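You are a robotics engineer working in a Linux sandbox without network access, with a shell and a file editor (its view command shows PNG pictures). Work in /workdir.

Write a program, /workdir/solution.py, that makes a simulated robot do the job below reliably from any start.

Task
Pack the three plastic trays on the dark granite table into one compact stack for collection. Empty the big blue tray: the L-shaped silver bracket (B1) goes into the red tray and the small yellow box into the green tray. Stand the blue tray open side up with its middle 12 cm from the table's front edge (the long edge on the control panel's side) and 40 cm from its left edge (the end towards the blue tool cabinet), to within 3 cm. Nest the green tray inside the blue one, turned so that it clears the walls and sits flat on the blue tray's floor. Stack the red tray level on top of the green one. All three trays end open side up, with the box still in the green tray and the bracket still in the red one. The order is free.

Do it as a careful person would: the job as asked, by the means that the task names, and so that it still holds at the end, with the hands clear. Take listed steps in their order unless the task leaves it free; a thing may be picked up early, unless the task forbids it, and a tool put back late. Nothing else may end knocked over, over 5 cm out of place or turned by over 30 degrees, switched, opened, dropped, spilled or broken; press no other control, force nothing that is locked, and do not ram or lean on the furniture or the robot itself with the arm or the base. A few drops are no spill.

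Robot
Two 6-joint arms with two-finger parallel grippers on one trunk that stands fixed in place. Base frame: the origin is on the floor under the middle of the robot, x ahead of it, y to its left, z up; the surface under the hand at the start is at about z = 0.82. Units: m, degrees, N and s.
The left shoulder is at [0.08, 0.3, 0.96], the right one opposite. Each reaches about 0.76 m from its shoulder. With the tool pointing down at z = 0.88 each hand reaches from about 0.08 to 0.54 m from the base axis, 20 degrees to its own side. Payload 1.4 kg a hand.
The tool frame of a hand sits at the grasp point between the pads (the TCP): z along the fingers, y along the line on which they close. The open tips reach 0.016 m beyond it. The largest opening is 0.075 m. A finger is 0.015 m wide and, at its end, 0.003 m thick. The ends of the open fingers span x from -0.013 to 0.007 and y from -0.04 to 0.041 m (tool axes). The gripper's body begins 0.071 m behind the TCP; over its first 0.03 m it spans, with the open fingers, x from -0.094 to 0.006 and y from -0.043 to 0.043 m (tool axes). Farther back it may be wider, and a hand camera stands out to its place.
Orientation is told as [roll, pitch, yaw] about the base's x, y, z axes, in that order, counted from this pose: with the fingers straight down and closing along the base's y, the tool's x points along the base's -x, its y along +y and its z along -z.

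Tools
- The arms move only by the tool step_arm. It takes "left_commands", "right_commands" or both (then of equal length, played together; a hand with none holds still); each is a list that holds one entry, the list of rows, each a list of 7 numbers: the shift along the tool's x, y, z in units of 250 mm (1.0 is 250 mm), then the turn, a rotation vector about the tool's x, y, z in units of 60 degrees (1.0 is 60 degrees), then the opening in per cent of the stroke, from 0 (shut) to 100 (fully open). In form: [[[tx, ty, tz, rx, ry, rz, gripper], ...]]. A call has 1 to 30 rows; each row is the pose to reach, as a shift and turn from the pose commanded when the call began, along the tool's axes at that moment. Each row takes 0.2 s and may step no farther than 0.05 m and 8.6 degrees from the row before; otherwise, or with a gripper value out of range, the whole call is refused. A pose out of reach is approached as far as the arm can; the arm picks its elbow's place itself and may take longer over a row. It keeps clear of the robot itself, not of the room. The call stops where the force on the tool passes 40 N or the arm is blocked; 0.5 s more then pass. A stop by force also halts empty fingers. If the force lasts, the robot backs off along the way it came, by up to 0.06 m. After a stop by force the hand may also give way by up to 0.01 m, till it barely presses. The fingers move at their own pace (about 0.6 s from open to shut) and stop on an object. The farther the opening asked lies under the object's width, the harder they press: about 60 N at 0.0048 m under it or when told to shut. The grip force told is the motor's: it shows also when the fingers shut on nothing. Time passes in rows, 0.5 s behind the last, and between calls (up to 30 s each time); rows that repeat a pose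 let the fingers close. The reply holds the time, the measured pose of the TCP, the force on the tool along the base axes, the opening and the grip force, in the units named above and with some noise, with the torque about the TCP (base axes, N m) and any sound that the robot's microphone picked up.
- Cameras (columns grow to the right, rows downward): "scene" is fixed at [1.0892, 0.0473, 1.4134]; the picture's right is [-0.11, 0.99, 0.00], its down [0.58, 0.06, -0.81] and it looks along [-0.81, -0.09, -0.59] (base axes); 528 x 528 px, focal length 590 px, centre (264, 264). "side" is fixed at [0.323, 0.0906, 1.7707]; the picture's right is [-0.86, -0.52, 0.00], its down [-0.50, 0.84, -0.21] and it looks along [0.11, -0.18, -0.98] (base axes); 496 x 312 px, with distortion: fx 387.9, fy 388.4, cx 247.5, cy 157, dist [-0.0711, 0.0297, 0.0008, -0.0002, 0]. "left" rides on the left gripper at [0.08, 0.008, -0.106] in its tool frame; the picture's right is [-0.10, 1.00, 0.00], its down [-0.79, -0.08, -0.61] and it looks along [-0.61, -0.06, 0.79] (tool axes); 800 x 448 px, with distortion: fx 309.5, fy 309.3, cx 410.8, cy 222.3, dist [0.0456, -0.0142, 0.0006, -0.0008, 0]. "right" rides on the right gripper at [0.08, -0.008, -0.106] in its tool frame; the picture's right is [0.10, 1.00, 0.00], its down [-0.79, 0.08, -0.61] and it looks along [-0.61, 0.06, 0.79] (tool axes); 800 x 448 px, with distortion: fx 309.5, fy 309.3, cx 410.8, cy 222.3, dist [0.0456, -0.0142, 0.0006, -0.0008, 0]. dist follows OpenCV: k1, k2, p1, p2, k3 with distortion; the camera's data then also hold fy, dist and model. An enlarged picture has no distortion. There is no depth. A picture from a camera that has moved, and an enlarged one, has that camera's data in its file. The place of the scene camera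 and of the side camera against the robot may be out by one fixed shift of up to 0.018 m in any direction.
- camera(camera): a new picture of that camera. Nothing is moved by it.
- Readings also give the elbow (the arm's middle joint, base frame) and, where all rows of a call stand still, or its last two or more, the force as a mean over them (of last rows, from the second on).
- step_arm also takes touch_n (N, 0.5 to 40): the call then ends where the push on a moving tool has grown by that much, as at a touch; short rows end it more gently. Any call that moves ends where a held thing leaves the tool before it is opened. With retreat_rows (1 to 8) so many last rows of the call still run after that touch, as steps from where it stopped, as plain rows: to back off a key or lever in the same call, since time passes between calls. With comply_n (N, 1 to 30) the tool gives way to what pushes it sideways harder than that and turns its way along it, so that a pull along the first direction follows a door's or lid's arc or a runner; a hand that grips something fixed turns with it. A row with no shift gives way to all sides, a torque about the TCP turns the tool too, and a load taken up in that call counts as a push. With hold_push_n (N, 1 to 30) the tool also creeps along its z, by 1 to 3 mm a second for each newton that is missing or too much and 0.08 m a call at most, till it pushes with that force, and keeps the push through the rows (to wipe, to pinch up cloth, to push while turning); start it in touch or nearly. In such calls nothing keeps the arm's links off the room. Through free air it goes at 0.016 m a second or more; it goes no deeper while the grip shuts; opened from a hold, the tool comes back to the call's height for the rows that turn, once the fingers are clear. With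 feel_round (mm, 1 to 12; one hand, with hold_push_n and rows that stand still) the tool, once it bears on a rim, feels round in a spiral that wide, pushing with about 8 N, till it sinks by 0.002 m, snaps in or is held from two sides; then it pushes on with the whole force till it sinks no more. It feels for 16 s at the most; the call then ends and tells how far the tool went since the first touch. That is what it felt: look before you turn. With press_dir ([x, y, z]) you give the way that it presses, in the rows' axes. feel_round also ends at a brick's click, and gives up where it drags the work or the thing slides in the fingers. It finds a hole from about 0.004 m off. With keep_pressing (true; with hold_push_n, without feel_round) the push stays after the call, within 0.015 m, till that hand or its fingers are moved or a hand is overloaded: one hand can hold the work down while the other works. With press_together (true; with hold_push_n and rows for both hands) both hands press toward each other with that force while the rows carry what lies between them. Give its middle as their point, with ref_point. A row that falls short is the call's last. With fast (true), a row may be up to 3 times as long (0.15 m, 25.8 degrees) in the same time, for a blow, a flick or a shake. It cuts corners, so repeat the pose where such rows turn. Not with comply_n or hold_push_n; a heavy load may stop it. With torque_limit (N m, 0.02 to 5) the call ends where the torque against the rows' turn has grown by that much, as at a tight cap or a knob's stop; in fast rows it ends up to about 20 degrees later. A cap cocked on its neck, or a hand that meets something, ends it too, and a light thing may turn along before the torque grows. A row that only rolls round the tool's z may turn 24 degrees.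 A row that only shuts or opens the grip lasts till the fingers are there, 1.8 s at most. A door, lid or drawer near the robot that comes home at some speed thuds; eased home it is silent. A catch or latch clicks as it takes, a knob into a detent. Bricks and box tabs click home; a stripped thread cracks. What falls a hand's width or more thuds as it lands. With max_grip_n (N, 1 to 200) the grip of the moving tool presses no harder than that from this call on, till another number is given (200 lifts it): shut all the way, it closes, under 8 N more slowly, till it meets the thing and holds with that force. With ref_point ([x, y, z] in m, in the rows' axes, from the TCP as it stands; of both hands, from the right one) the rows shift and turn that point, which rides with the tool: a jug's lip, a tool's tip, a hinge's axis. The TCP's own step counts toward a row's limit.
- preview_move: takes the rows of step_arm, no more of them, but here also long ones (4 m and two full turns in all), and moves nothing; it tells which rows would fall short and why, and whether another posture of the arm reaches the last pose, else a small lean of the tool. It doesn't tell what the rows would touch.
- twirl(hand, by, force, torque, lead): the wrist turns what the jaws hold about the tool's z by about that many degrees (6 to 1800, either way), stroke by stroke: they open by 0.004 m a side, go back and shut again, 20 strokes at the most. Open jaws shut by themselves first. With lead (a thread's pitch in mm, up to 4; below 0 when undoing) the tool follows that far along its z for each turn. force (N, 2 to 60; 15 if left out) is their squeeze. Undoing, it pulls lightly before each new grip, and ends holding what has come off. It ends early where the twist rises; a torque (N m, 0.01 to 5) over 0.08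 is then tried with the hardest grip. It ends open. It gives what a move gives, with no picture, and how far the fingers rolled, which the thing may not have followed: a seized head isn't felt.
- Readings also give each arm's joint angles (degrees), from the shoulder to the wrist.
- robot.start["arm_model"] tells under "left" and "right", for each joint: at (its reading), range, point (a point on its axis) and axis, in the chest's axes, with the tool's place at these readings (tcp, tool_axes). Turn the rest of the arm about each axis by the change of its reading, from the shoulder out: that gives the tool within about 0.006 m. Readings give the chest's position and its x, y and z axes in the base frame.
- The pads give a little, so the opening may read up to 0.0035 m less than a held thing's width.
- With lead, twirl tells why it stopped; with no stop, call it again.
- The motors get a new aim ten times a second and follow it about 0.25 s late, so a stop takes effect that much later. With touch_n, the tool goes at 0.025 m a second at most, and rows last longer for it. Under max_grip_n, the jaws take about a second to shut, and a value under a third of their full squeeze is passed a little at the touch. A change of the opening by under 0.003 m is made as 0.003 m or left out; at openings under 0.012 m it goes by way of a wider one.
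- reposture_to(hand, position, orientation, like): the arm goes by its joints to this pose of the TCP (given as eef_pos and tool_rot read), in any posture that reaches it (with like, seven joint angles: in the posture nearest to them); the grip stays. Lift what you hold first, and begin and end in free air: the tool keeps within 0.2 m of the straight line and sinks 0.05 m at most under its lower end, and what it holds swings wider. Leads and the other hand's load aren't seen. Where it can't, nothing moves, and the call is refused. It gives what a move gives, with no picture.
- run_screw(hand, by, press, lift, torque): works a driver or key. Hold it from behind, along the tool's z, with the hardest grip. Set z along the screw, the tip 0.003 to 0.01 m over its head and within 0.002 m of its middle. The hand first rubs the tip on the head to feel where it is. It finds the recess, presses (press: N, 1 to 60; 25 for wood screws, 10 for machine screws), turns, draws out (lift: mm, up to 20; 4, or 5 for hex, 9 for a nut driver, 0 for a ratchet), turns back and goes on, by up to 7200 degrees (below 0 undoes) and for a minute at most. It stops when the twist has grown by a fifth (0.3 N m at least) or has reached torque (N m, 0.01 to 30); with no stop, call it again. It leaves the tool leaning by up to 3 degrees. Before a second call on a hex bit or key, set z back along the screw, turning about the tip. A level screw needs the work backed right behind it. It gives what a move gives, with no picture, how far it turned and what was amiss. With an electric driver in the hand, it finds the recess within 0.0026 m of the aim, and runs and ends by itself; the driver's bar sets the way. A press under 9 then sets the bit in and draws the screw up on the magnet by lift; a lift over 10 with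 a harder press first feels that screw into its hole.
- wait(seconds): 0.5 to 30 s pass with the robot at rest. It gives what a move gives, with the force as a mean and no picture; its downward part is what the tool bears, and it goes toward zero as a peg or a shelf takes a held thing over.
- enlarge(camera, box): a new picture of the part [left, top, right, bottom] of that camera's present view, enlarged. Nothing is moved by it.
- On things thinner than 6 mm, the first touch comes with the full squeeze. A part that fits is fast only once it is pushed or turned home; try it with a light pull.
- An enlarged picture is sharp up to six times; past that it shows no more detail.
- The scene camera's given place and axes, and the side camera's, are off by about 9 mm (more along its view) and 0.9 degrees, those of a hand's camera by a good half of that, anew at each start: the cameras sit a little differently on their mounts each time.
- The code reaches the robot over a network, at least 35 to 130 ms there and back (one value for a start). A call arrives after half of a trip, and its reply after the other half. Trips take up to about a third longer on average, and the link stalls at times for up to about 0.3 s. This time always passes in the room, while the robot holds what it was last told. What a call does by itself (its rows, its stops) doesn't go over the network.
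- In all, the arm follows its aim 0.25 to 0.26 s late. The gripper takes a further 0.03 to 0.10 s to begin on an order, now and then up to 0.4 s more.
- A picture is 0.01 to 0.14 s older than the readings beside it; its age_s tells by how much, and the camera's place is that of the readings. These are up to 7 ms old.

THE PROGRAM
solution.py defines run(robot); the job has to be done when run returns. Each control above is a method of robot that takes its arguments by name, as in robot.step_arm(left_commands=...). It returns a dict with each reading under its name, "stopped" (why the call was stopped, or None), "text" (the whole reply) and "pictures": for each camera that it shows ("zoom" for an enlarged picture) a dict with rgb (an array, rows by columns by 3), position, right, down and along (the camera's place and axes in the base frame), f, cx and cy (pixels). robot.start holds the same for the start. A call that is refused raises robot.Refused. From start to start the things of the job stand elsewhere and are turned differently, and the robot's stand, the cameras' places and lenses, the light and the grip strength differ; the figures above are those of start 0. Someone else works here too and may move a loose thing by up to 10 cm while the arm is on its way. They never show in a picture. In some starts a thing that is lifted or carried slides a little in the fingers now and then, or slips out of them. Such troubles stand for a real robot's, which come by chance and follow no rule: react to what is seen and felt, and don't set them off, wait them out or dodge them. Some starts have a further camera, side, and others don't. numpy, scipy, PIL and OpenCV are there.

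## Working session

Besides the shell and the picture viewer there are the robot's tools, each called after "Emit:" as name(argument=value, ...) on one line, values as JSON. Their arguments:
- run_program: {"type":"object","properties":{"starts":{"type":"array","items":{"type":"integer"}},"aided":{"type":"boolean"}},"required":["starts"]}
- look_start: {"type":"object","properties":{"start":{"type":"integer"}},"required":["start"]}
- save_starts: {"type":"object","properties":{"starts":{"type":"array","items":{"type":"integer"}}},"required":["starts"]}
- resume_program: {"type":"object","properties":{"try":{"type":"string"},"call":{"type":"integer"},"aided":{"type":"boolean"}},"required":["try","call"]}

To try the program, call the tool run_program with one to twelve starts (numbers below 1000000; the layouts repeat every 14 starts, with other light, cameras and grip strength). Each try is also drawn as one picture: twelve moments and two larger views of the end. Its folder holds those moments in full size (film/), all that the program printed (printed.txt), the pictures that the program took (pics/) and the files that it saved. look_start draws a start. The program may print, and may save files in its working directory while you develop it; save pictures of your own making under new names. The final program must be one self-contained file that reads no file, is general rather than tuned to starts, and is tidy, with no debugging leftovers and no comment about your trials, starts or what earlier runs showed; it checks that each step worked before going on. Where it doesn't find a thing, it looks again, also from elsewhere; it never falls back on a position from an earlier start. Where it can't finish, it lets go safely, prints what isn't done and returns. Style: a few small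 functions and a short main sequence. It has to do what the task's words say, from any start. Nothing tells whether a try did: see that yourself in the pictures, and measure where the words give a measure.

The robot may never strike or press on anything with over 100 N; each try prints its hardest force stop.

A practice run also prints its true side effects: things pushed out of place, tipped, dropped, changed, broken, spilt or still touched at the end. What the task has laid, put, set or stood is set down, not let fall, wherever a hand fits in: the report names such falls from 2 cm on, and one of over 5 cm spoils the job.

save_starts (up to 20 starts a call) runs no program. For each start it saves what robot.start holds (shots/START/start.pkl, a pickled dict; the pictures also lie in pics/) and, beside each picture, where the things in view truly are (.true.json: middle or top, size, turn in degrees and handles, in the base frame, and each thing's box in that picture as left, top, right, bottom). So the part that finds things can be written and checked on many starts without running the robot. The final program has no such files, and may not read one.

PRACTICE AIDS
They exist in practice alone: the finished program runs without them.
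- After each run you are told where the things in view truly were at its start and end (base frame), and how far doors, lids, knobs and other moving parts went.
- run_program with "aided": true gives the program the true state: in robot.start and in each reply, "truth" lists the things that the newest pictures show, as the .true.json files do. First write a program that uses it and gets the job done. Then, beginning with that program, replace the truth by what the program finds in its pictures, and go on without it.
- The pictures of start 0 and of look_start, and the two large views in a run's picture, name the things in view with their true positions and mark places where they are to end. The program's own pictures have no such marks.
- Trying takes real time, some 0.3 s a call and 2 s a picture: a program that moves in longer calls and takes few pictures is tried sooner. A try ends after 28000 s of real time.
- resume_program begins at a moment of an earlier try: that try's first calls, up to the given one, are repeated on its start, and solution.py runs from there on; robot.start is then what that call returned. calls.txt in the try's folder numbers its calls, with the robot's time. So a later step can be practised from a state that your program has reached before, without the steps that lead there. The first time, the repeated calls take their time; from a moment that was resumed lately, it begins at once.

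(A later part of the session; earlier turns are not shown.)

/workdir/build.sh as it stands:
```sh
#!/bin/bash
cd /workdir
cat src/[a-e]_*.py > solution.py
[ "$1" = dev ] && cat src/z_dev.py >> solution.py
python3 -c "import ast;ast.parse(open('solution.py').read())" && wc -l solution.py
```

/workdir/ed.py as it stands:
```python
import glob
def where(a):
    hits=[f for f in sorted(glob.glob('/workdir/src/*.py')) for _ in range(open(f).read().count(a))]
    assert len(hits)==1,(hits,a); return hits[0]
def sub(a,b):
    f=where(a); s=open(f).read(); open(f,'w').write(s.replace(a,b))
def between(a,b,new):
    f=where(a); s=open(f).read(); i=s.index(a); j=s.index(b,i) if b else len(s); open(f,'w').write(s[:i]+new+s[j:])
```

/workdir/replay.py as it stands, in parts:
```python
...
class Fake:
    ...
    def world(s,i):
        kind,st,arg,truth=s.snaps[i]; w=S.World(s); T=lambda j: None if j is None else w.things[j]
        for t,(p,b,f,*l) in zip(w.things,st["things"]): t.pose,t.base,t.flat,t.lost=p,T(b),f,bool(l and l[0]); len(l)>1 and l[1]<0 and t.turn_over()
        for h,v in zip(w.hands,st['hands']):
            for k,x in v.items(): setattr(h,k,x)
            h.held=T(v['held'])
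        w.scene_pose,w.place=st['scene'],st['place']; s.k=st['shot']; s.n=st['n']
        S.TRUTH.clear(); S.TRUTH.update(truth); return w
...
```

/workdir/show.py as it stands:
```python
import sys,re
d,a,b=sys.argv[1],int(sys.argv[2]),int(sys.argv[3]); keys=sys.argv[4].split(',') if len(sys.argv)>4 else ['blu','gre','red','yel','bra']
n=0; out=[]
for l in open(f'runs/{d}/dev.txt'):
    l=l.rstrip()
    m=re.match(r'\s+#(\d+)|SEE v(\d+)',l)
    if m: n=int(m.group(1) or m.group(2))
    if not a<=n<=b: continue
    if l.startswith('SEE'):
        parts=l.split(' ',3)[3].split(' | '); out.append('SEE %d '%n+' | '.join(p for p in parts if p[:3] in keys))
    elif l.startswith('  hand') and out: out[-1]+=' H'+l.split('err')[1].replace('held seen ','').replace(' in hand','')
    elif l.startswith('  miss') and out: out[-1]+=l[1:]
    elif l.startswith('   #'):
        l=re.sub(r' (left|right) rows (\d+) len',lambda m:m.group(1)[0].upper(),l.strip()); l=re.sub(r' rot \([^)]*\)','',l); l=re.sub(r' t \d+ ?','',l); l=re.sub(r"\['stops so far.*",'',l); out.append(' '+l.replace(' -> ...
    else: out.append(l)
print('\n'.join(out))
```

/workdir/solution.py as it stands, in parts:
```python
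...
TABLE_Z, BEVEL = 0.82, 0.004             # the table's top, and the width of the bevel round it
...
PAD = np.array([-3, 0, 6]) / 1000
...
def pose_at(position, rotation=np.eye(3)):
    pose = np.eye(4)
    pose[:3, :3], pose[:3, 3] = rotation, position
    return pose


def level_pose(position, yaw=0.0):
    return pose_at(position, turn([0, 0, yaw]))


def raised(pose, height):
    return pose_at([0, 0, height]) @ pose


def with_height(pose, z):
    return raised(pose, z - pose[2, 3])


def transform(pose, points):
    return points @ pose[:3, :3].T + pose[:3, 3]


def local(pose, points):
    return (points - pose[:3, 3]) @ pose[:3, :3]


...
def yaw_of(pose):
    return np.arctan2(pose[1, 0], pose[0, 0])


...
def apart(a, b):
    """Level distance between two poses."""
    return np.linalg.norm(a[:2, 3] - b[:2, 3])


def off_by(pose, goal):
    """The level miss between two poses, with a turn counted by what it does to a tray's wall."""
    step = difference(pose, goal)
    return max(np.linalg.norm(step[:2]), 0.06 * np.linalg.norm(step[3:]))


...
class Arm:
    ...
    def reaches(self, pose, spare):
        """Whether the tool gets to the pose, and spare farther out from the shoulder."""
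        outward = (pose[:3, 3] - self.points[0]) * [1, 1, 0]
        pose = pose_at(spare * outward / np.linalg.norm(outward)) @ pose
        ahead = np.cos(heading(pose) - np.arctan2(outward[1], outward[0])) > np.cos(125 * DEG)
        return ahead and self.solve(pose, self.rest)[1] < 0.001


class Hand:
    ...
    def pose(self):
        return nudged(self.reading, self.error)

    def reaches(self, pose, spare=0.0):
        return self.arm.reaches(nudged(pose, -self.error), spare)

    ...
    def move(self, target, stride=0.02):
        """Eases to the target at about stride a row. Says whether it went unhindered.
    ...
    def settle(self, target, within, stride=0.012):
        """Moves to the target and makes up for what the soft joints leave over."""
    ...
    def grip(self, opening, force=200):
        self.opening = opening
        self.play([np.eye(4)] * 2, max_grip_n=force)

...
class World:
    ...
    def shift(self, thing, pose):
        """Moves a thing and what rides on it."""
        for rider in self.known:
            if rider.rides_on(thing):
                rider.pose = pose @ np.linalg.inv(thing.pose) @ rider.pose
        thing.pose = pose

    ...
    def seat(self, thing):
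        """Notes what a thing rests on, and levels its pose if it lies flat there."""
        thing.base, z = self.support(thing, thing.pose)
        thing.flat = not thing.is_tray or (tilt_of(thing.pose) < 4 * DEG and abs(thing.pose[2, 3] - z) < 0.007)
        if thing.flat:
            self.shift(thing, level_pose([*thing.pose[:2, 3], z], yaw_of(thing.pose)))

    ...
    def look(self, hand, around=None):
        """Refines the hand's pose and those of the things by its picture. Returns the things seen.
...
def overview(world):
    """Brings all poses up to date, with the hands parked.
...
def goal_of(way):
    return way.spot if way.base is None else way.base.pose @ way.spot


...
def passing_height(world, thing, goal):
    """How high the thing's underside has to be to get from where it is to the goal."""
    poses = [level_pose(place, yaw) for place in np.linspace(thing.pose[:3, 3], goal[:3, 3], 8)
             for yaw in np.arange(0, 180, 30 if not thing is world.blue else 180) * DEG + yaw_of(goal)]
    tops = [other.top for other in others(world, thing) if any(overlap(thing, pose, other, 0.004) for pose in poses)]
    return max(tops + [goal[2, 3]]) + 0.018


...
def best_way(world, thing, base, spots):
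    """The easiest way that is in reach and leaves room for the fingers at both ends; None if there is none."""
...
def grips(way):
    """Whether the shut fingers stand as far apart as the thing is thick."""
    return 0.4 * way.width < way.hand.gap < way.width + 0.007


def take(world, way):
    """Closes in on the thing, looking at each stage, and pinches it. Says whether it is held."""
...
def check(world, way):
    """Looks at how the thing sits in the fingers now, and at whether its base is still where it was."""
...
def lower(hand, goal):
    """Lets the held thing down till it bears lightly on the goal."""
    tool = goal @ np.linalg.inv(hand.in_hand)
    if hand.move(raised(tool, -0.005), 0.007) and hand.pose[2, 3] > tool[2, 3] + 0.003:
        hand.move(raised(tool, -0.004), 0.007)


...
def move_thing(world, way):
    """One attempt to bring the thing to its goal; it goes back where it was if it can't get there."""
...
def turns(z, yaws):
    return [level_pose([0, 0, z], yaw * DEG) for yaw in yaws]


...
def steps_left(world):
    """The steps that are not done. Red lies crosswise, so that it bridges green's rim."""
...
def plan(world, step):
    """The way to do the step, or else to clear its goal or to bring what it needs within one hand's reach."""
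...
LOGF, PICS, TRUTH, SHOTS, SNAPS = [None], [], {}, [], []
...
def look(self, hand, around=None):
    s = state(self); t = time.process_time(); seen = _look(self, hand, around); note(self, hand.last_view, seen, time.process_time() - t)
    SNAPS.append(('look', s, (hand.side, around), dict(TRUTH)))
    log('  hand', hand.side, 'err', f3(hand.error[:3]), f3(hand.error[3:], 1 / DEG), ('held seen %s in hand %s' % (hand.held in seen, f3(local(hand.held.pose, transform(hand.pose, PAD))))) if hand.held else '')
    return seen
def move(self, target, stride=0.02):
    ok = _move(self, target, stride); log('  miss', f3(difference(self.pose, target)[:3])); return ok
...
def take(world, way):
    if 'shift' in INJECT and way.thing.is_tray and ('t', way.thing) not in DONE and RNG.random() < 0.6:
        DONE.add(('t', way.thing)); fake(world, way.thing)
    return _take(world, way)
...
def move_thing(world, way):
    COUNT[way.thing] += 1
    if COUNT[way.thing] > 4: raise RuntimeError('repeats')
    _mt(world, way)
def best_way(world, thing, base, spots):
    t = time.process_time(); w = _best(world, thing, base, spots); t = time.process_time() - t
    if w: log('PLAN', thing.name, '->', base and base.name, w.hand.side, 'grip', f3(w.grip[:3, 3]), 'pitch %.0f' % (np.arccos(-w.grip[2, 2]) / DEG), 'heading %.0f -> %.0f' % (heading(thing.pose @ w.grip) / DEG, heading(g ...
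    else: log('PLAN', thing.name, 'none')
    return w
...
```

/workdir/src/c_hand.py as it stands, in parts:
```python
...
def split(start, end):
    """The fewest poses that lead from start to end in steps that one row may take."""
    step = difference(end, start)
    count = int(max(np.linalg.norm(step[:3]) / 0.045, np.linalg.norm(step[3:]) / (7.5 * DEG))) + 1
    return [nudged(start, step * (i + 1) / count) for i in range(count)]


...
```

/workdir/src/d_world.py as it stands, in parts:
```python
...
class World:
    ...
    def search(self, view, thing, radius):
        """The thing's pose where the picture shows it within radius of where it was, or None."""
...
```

View /workdir/m.png

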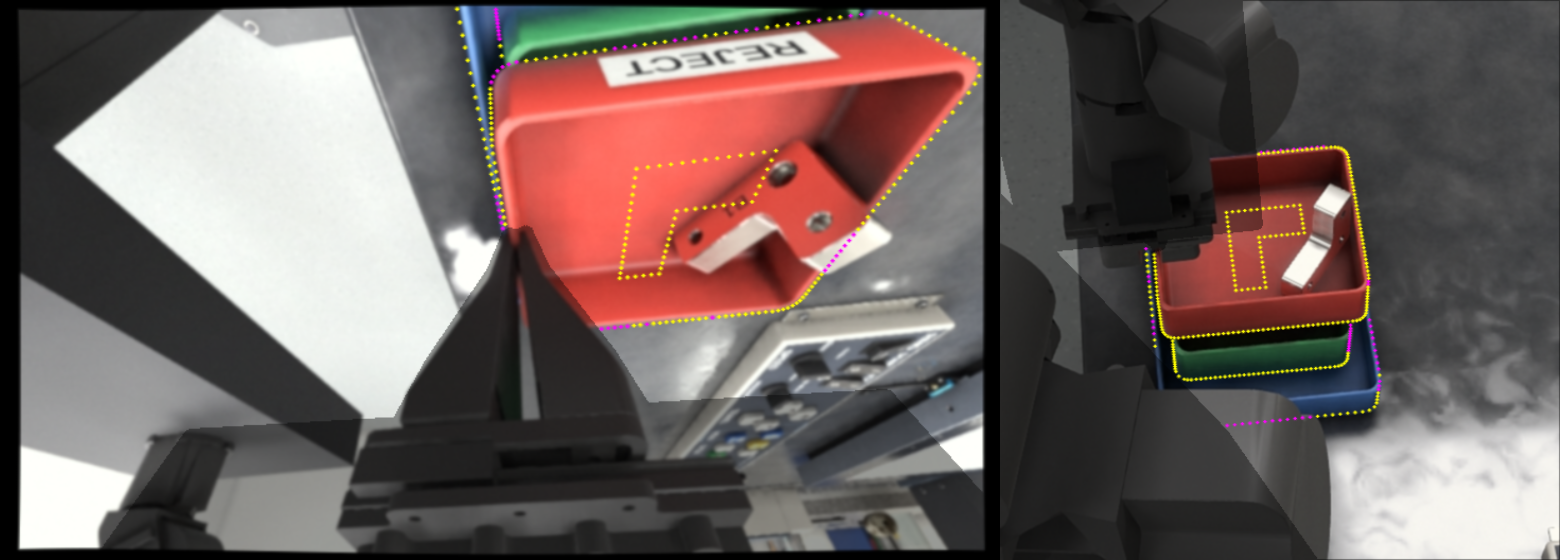

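```bash
cd /workdir && python3 - <<'EOF'
from ed import *
between('def lower(hand, goal)','def set_down','''def lower(hand, goal):
    """Lets the held thing down on the goal till the hand stalls, so that the thing bears lightly on something."""
    for depth in (0.007, 0.012, 0.017):
        tool = raised(goal @ np.linalg.inv(hand.in_hand), -depth)
        if not hand.move(tool, 0.007) or hand.pose[2, 3] > tool[2, 3] + 0.005:
            break


def carry(world, way):
    """Lifts the held thing just clear, brings it over its goal in stages and sets it down. Says whether it is there.

    The scene camera tells distance poorly. A tray that has touched down shows by how much, and the aim allows for it.
    """
    hand, thing = way.hand, way.thing
    stacking, bias = thing.is_tray and way.base is not None, np.eye(4)
    within = 0.004 if stacking else 0.008
    for _ in range(14):
        goal = bias @ goal_of(way)
        height, lowered = passing_height(world, thing, goal), False
        tool = with_height(goal, height) @ np.linalg.inv(hand.in_hand)
        if not hand.reaches(tool):
            return False
        if thing.pose[2, 3] < height - 0.007:
            hand.settle(raised(hand.pose, height - thing.pose[2, 3]), 0.005)
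        elif off_by(thing.pose, goal) > within:
            hand.move(between(hand.pose, tool, 1 / (apart(thing.pose, goal) // 0.16 + 1), hand.in_hand[:3, 3]), 0.015)
        else:
            lower(hand, goal)
            lowered = True
        check(world, way)
        high, sight = thing.pose[2, 3] - goal_of(way)[2, 3], thing.pose[:3, 3] - world.scene_pose[:3, 3]
        if lowered and high < 0.012:
            bias = pose_at(stacking * sight * high / sight[2])
            if off_by(thing.pose, bias @ goal_of(way)) < within + 0.003:
                return True
    return False


''')
EOF
cat > x_cycle.py <<'EOF'

BUDGET = 2000
def relb():
    a, b = TRUTH['reject tray'], TRUTH['angle bracket']; y = np.radians(a['yaw']); d = np.array(b['centre']) - a['centre']
    return np.array([1000*(d[0]*np.cos(y)+d[1]*np.sin(y)), 1000*(-d[0]*np.sin(y)+d[1]*np.cos(y)), b.get('tilt', 0)])
def pack(world):
    for _ in range(2):
        overview(world); move_thing(world, plan(world, steps_left(world)[0]))
    overview(world)
    way = best_way(world, world.red, world.green, turns(.035, range(0, 360, 30))); hand, thing = way.hand, way.thing
    assert take(world, way); out = []
    for k in range(30):
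        b0 = relb(); g0 = hand.gap; z0 = local(thing.pose, transform(hand.pose, PAD))[2]; origin = thing.pose
        hand.settle(raised(hand.pose, .057), .005)
        if not grips(way): out.append('SLIP'); break
        world.look(hand); b1 = relb(); z1 = local(thing.pose, transform(hand.pose, PAD))[2]
        out.append('%.1f>%.1f s%.0f b%.0f%s' % (1000*g0, 1000*hand.gap, 1000*(z1-z0), np.linalg.norm((b1-b0)[:2]), ' FLIP' if b1[2] > 30 else ''))
        if b1[2] > 30: break
        lower(hand, level_pose([*origin[:2, 3], TABLE_Z], yaw_of(origin))); world.shift(thing, hand.pose @ hand.in_hand); world.seat(thing); hand.held = None; thing.flat = False
        hand.grip(way.opening); hand.move(raised(hand.pose, .015)); world.look(hand); hand.move(thing.pose @ way.grip, .01); world.look(hand)
        hand.grip(0, 200); hand.held, hand.in_hand, thing.flat = thing, np.linalg.inv(hand.pose) @ thing.pose, False
    print(' | '.join(out))
EOF
./build.sh dev; cat x_cycle.py >> solution.py
```

```text
1351 solution.py
```

Emit:
run_program(starts=[29,16,22], aided=true)

```text
start 29: the program ran to its end; ended at 127 s after 75 calls; force stops 0; side effects: none; picture: runs/015_start29/film.png
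truly, at the start (base frame, m): angle bracket middle [0.579, -0.063, 0.831], turned -90.0 degrees; reject tray middle [0.52, 0.172, 0.837], turned -131.0 degrees; stylus box middle [0.576, -0.153, 0.832], turned 0.0 degrees; pass tray middle [0.449, -0.338, 0.837], turned 16.0 degrees; incoming tray middle [0.546, -0.091, 0.834], turned -90.0 degrees; granite table middle [0.95, -0.48, 0.755], turned -90.0 degrees; speed dial middle [0.64, -0.278, 0.852], turned to 75.0 degrees (shut 0.0, open 150.0); program dial middle [0.64, -0.344, 0.852], turned to 0.0 degrees (shut 0.0, open 150.0); minus y key middle [0.646, -0.428, 0.847], slid to -0.0 (shut 0.0, open 0.003); minus x key middle [0.676, -0.398, 0.847], slid to -0.0 (shut 0.0, open 0.003); dome light switch middle [0.706, -0.305, 0.846], turned to -11.0 degrees (shut -11.0, open 11.0); back light switch middle [0.706, -0.34, 0.846], turned to -11.0 degrees (shut -11.0, open 11.0); ring light switch middle [0.706, -0.27, 0.846], turned to 11.0 degrees (shut -11.0, open 11.0); plus x key middle [0.676, -0.458, 0.847], slid to -0.0 (shut 0.0, open 0.003); down key middle [0.654, -0.504, 0.847], slid to -0.0 (shut 0.0, open 0.003); plus y key middle [0.706, -0.428, 0.847], slid to -0.0 (shut 0.0, open 0.003)
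truly, at the end (base frame, m): angle bracket middle [0.534, 0.162, 0.831], turned -43.0 degrees; reject tray middle [0.513, 0.167, 0.837], turned -133.0 degrees; stylus box middle [0.495, -0.11, 0.832], turned 1.0 degrees; pass tray middle [0.449, -0.338, 0.837], turned 16.0 degrees; incoming tray middle [0.463, -0.047, 0.834], turned -89.0 degrees; granite table middle [0.95, -0.48, 0.755], turned -90.0 degrees; pin gauge middle [0.793, 0.182, 0.855], turned -90.0 degrees; pin gauge middle [0.793, 0.155, 0.855], turned -90.0 degrees; pin gauge middle [0.793, 0.208, 0.855], turned -90.0 degrees; pin gauge middle [0.793, 0.234, 0.855], turned -90.0 degrees; pin rack middle [0.793, 0.22, 0.832], turned -90.0 degrees; pin gauge middle [0.793, 0.26, 0.855], turned -90.0 degrees; pin gauge middle [0.793, 0.286, 0.855], turned -90.0 degrees; round flange middle [0.793, 0.04, 0.828], turned -73.0 degrees; styli drawer middle [0.561, 0.056, 0.552], slid to 0.0 (shut 0.0, open 0.4)
truly, parts that move: speed dial turns from 0 (shut) to 150 (open) degrees: 75 at the start, 75 to 75 on the way, 75 at the end; program dial turns from 0 (shut) to 150 (open) degrees: 0 at the start, 0 to 0 on the way, 0 at the end; minus y key slides from 0 (shut) to 3 (open) mm: -0 at the start, -0 to -0 on the way, -0 at the end; minus x key slides from 0 (shut) to 3 (open) mm: -0 at the start, -0 to -0 on the way, -0 at the end; dome light switch turns from -11 (shut) to 11 (open) degrees: -11 at the start, -11 to -11 on the way, -11 at the end; back light switch turns from -11 (shut) to 11 (open) degrees: -11 at the start, -11 to -11 on the way, -11 at the end; ring light switch turns from -11 (shut) to 11 (open) degrees: 11 at the start, 11 to 11 on the way, 11 at the end; plus x key slides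 from 0 (shut) to 3 (open) mm: -0 at the start, -0 to -0 on the way, -0 at the end
2.3>2.3 s0 b1 | SLIP
The trays are stacked, with the box in the green one and the bracket in the red one.

start 16: the program ran to its end; ended at 96 s after 59 calls; force stops 0; side effects: none; picture: runs/015_start16/film.png
truly, at the start (base frame, m): angle bracket middle [0.622, 0.064, 0.831], turned -90.0 degrees; reject tray middle [0.524, 0.265, 0.837], turned -160.0 degrees; stylus box middle [0.619, -0.026, 0.832], turned 0.0 degrees; pass tray middle [0.531, -0.204, 0.837], turned 117.0 degrees; incoming tray middle [0.589, 0.036, 0.834], turned -90.0 degrees; granite table middle [1.0, -0.43, 0.755], turned -90.0 degrees; program dial middle [0.69, -0.294, 0.852], turned to 0.0 degrees (shut 0.0, open 150.0); speed dial middle [0.69, -0.228, 0.852], turned to 75.0 degrees (shut 0.0, open 150.0); minus y key middle [0.696, -0.378, 0.847], slid to -0.0 (shut 0.0, open 0.003); minus x key middle [0.726, -0.348, 0.847], slid to -0.0 (shut 0.0, open 0.003); down key middle [0.704, -0.454, 0.847], slid to -0.0 (shut 0.0, open 0.003); plus x key middle [0.726, -0.408, 0.847], slid to -0.0 (shut 0.0, open 0.003); back light switch middle [0.756, -0.29, 0.846], turned to -11.0 degrees (shut -11.0, open 11.0); dome light switch middle [0.756, -0.255, 0.846], turned to -11.0 degrees (shut -11.0, open 11.0); park key middle [0.704, -0.5, 0.847], slid to -0.0 (shut 0.0, open 0.003); plus y key middle [0.756, -0.378, 0.847], slid to -0.0 (shut 0.0, open 0.003)
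truly, at the end (base frame, m): angle bracket middle [0.537, 0.26, 0.831], turned -70.0 degrees; reject tray middle [0.524, 0.265, 0.837], turned -160.0 degrees; stylus box middle [0.543, -0.059, 0.832], turned 0.0 degrees; pass tray middle [0.531, -0.204, 0.837], turned 117.0 degrees; incoming tray middle [0.513, 0.003, 0.834], turned -90.0 degrees; granite table middle [1.0, -0.43, 0.755], turned -90.0 degrees; program dial middle [0.69, -0.294, 0.852], turned to 0.0 degrees (shut 0.0, open 150.0); minus y key middle [0.696, -0.378, 0.847], slid to -0.0 (shut 0.0, open 0.003); down key middle [0.704, -0.454, 0.847], slid to -0.0 (shut 0.0, open 0.003); speed dial middle [0.69, -0.228, 0.852], turned to 75.0 degrees (shut 0.0, open 150.0); minus x key middle [0.726, -0.348, 0.847], slid to -0.0 (shut 0.0, open 0.003); park key middle [0.704, -0.5, 0.847], slid to -0.0 (shut 0.0, open 0.003); plus x key middle [0.726, -0.408, 0.847], slid to -0.0 (shut 0.0, open 0.003); run key middle [0.704, -0.54, 0.847], slid to -0.0 (shut 0.0, open 0.003); plus y key middle [0.756, -0.378, 0.847], slid to -0.0 (shut 0.0, open 0.003); up key middle [0.751, -0.454, 0.847], slid to -0.0 (shut 0.0, open 0.003)
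truly, parts that move: program dial turns from 0 (shut) to 150 (open) degrees: 0 at the start, 0 to 0 on the way, 0 at the end; speed dial turns from 0 (shut) to 150 (open) degrees: 75 at the start, 75 to 75 on the way, 75 at the end; minus y key slides from 0 (shut) to 3 (open) mm: -0 at the start, -0 to -0 on the way, -0 at the end; minus x key slides from 0 (shut) to 3 (open) mm: -0 at the start, -0 to -0 on the way, -0 at the end; down key slides from 0 (shut) to 3 (open) mm: -0 at the start, -0 to -0 on the way, -0 at the end; plus x key slides from 0 (shut) to 3 (open) mm: -0 at the start, -0 to -0 on the way, -0 at the end; back light switch turns from -11 (shut) to 11 (open) degrees: -11 at the start, -11 to -11 on the way, -11 at the end; dome light switch turns from -11 (shut) to 11 (open) degrees: -11 at the start, -11 to -11 on the way, -11 at the end
                                 ^^^^^^^^
AttributeError: 'NoneType' object has no attribute 'hand'

start 22: the program ran to its end; ended at 316 s after 237 calls; force stops 0; side effects: none; picture: runs/015_start22/film.png
truly, at the start (base frame, m): angle bracket middle [0.621, 0.002, 0.831], turned -90.0 degrees; reject tray middle [0.474, 0.158, 0.837], turned -17.0 degrees; stylus box middle [0.618, -0.088, 0.832], turned 0.0 degrees; pass tray middle [0.535, -0.336, 0.837], turned 13.0 degrees; incoming tray middle [0.588, -0.026, 0.834], turned -90.0 degrees; granite table middle [1.0, -0.48, 0.755], turned -90.0 degrees; speed dial middle [0.69, -0.278, 0.852], turned to 75.0 degrees (shut 0.0, open 150.0); program dial middle [0.69, -0.344, 0.852], turned to 0.0 degrees (shut 0.0, open 150.0); minus y key middle [0.696, -0.428, 0.847], slid to -0.0 (shut 0.0, open 0.003); minus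 x key middle [0.726, -0.398, 0.847], slid to -0.0 (shut 0.0, open 0.003); dome light switch middle [0.756, -0.305, 0.846], turned to -11.0 degrees (shut -11.0, open 11.0); back light switch middle [0.756, -0.34, 0.846], turned to -11.0 degrees (shut -11.0, open 11.0); ring light switch middle [0.756, -0.27, 0.846], turned to 11.0 degrees (shut -11.0, open 11.0); plus x key middle [0.726, -0.458, 0.847], slid to -0.0 (shut 0.0, open 0.003); down key middle [0.704, -0.504, 0.847], slid to -0.0 (shut 0.0, open 0.003); plus y key middle [0.756, -0.428, 0.847], slid to -0.0 (shut 0.0, open 0.003)
truly, at the end (base frame, m): angle bracket middle [0.506, 0.194, 0.831], turned -109.0 degrees; reject tray middle [0.505, 0.208, 0.837], turned -17.0 degrees; stylus box middle [0.545, -0.109, 0.832], turned 0.0 degrees; pass tray middle [0.535, -0.336, 0.837], turned 13.0 degrees; incoming tray middle [0.515, -0.046, 0.834], turned -90.0 degrees; granite table middle [1.0, -0.48, 0.755], turned -90.0 degrees
truly, parts that move: speed dial turns from 0 (shut) to 150 (open) degrees: 75 at the start, 75 to 75 on the way, 75 at the end; program dial turns from 0 (shut) to 150 (open) degrees: 0 at the start, 0 to 0 on the way, 0 at the end; minus y key slides from 0 (shut) to 3 (open) mm: -0 at the start, -0 to -0 on the way, -0 at the end; minus x key slides from 0 (shut) to 3 (open) mm: -0 at the start, -0 to -0 on the way, -0 at the end; dome light switch turns from -11 (shut) to 11 (open) degrees: -11 at the start, -11 to -11 on the way, -11 at the end; back light switch turns from -11 (shut) to 11 (open) degrees: -11 at the start, -11 to -11 on the way, -11 at the end; ring light switch turns from -11 (shut) to 11 (open) degrees: 11 at the start, 11 to 11 on the way, 11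 at the end; plus x key slides from 0 (shut) to 3 (open) mm: -0 at the start, -0 to -0 on the way, -0 at the end
2.3>2.3 s-1 b1 | 2.3>2.3 s-0 b1 | 2.0>2.0 s-0 b1 | 2.0>2.0 s-0 b1 | 2.3>2.3 s-0 b1 | 2.3>2.3 s-0 b0 | 2.3>2.3 s-0 b1 | 2.3>2.3 s-0 b1 | 2.3>2.3 s-1 b1 | 2.3>2.3 s-1 b1 | 2.3>2.3 s-0 b1 | 2.3>2.3 s-1 b1 | 2.3>2.3 s-0 b0 | 2.0>2.0 s-5 b1 | 2.3>2.3 s-2 b0 | 2.3>2.3 s1 b1 | SLIP
The trays are stacked, with the box in the green one and the bracket in the red one.
```

```bash
cd /workdir && python3 show.py 015_start29 62 76 red,bra | cut -c1-220; python3 show.py 015_start22 228 238 red,bra | cut -c1-220; python3 trouble.py 015;  python3 show.py 015_start22 50 66 red | cut -c1-220
```

```text
 #62R 33 g36(453,193,864) F (1,1,2) 26.5 miss (1,1,-1)
SEE 63 red* (520,174,0) 48 t0 e(0,2,0)-1 T0 | bra (532,169,4) -40 t0 e(-3,-1,0)0 T0 H (1,-14,-15) (1,5,1)
 #64R 0 g0(453,193,864) F (-1,-2,1) 2.3
 #65R 73 g0(448,188,902) F (-0,-0,-4) 2.3 miss (-4,-5,-18)
 #66R 22 g0(453,193,920) F (1,0,-3) 2.3 miss (-0,0,-0)
SEE 67 red*! (520,176,60) 48 t1 e(0,2,6)-1 T1 | bra (531,171,64) -40 t1 e(-2,-1,6)-0 T1 H (1,-11,-12) (2,5,-0) True (-33,54,27)
 #68R 85 g0(456,195,864) F (-1,-0,1) 2.3 miss (3,4,10)
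 #69R 0 g36(457,196,865) F (0,2,-1) 27.3
 #70R 32 g36(459,197,878) F (-2,-1,-3) 27.3 miss (2,2,-3)
SEE 71 red* (523,180,0) 48 t0 e(3,3,0)-2 T0 | bra (534,175,4) -41 t0 e(-1,-1,0)-2 T0 H (1,-9,-12) (2,5,-1)
 #72R 31 g36(458,196,872) F (-4,-6,1) 27.3 miss (2,0,10)
SEE 73 red* (523,180,0) 47 t0 e(3,3,0)-3 T0 | bra (534,176,4) -41 t0 e(-1,-0,0)-2 T0 H (4,-10,-15) (1,5,-1)
 #74R 0 g0(457,197,872) F (-1,-2,1) 2.3
 #75R 57 g0(452,190,906) F (-0,0,0) 0.0stopped in row 7 (right hand): the held thing left the tool; the commanded pose is now the measured one ['stopped in row 7 (right hand): the held thing left the tool; the commanded 
 #228R 81 g0(444,198,878) F (-2,-0,-1) 2.3 miss (4,5,33)
 #229R 0 g36(448,202,894) F (-3,-3,1) 27.3
 #230R 27 g36(445,197,894) F (3,6,-2) 27.3 miss (-3,-5,-14)
SEE 231 red! (512,205,29) -17 t3 e(6,-3,30)0 T0 | bra (518,198,33) -107 t3 e(11,4,30)2 T0 H (0,0,-2) (0,-1,-1)
 #232R 24 g36(445,201,896) F (2,1,0) 27.3 miss (-1,-0,17)
SEE 233 red! (512,205,29) -17 t3 e(6,-3,30)0 T0 | bra (518,198,33) -107 t3 e(11,4,30)2 T0 H (-0,0,-1) (0,-1,-1)
 #234R 0 g0(443,198,882) F (3,3,-0) 0.0
 #235R 49 g0(436,190,928) F (5,6,-0) 0.0 miss (-7,-8,-12)
 #236R 22 g0(440,196,954) F (2,2,-0) 0.0 miss (-3,-2,15)
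 #237R 18 g0(443,195,954) F (-3,-3,1) 0.0 miss (0,-4,15)
015_start16 []
015_start22 []
015_start29 []
 #50L 66 g0(490,161,846) F (-3,0,4) 21.5 miss (1,-2,6)
SEE 51 red* (475,161,0) -17 t0 e(1,3,0)0 T0 H (2,7,-6) (-1,2,-1) False (-12,18,14)
 #52L 0 g47(492,161,847) F (-0,0,2) 35.5
 #53L 66 g47(491,161,897) F (0,-0,-2) 35.5 miss (-1,1,-4)
 #54L 51 g47(455,173,931) F (5,-1,0) 35.5 miss (2,-0,4)
SEE 56 red* (476,161,0) -17 t0 e(2,3,0)0 T0 H (3,7,-7) (-1,2,-1)
 #57L 237 g100(356,363,1032) F (-2,-1,-2) 74.5 miss (-1,-1,-4)
SEE 58 red* (475,162,0) -17 t0 e(1,4,0)0 T0
SEE 59 red* (476,162,0) -16 t0 e(2,4,0)1 T0
PLAN red tray -> green tray right grip (-61,-22,31) pitch 35 heading 74 -> 13 cost 13.2 0.3s
 #60R 504 g36(403,112,920) F (-7,-9,-2) 27.0 miss (4,-2,0)
SEE 61 red* (476,162,0) -16 t0 e(2,4,0)1 T0 H (-1,4,-0) (1,-1,-1)
 #62R 57 g36(411,154,885) F (-4,-6,-2) 27.0 miss (-2,0,3)
SEE 63 red* (476,162,0) -16 t0 e(2,4,0)1 T0 H (-2,5,-2) (1,-1,-1)
 #64R 36 g36(415,153,854) F (1,2,2) 27.0 miss (2,1,1)
SEE 65 red* (476,161,0) -16 t0 e(2,3,0)1 T0 H (-4,6,-1) (0,-0,-0)
 #66R 0 g0(414,153,852) F (-4,-4,1) 2.3
```

```bash
cd /workdir && cat > t17.py <<'EOF'
import re,glob
for d in sorted(glob.glob('runs/009_*')+glob.glob('runs/010_*')+glob.glob('runs/014_*')):
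    out=[]; cur=None; seq=[]
    for l in open(d+'/dev.txt'):
        if l.startswith('PLAN'):
            if seq and (len({g for g,_ in seq if g!='z'})>1): out.append(cur+':'+''.join((' %s'%g if i==0 or g!=[a for a,_ in seq[:i] if a!='z'][-1] else '.') if g!='z' else '[%s]'%z for i,(g,z) in enumerate(seq)))
            cur=l.split()[1]; seq=[]
        m=re.search(r' g0 -> .* gap (\S+)',l)
        if m and cur in('blue','green','red') and len(seq)<12: seq.append((m.group(1),0))
        m=re.search(r'in hand \((\S+)\)',l)
        if m and seq and len(seq)<12: seq.append(('z',m.group(1).split(',')[2]))
    if seq and (len({g for g,_ in seq if g!='z'})>1): out.append(cur+':'+''.join((' %s'%g if i==0 or g!=[a for a,_ in seq[:i] if a!='z'][-1] else '.') if g!='z' else '[%s]'%z for i,(g,z) in enumerate(seq)))
    if out: print(d[5:],' | '.join(out))
EOF
python3 t17.py
```

```text
009_start13 red: 2.4.[25] 2.2[32].[32].[32].[33]
009_start9 red: 2.5..[26] 2.2[29].[29].[28].[29]
010_start16 red: 2.5 2.2.[30].[30].[29].[29]
010_start20 red: 2.5 2.2[24] 0.0
010_start7 blue: 2.5. 2.4.[22].[22].[22] | green: 2.2.[26].[27].[26]. 2.4[27] 2.2.
014_start27 blue: 2.5..[23] 2.3[29].[29].[29]
014_start28 blue: 2.4..[25] 0.0
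014_start29 green: 2.3..[29].[29] 2.1[33].[33].[33] | red: 2.3 2.1.[34].[33].[36].[36].[36]
```

```bash
cd /workdir && sed -i "s/^INJECT, RNG, DONE, FUSE = '[a-z ]*'/INJECT, RNG, DONE, FUSE = 'slip'/" src/z_dev.py; ./build.sh dev
```

```text
1351 solution.py
```

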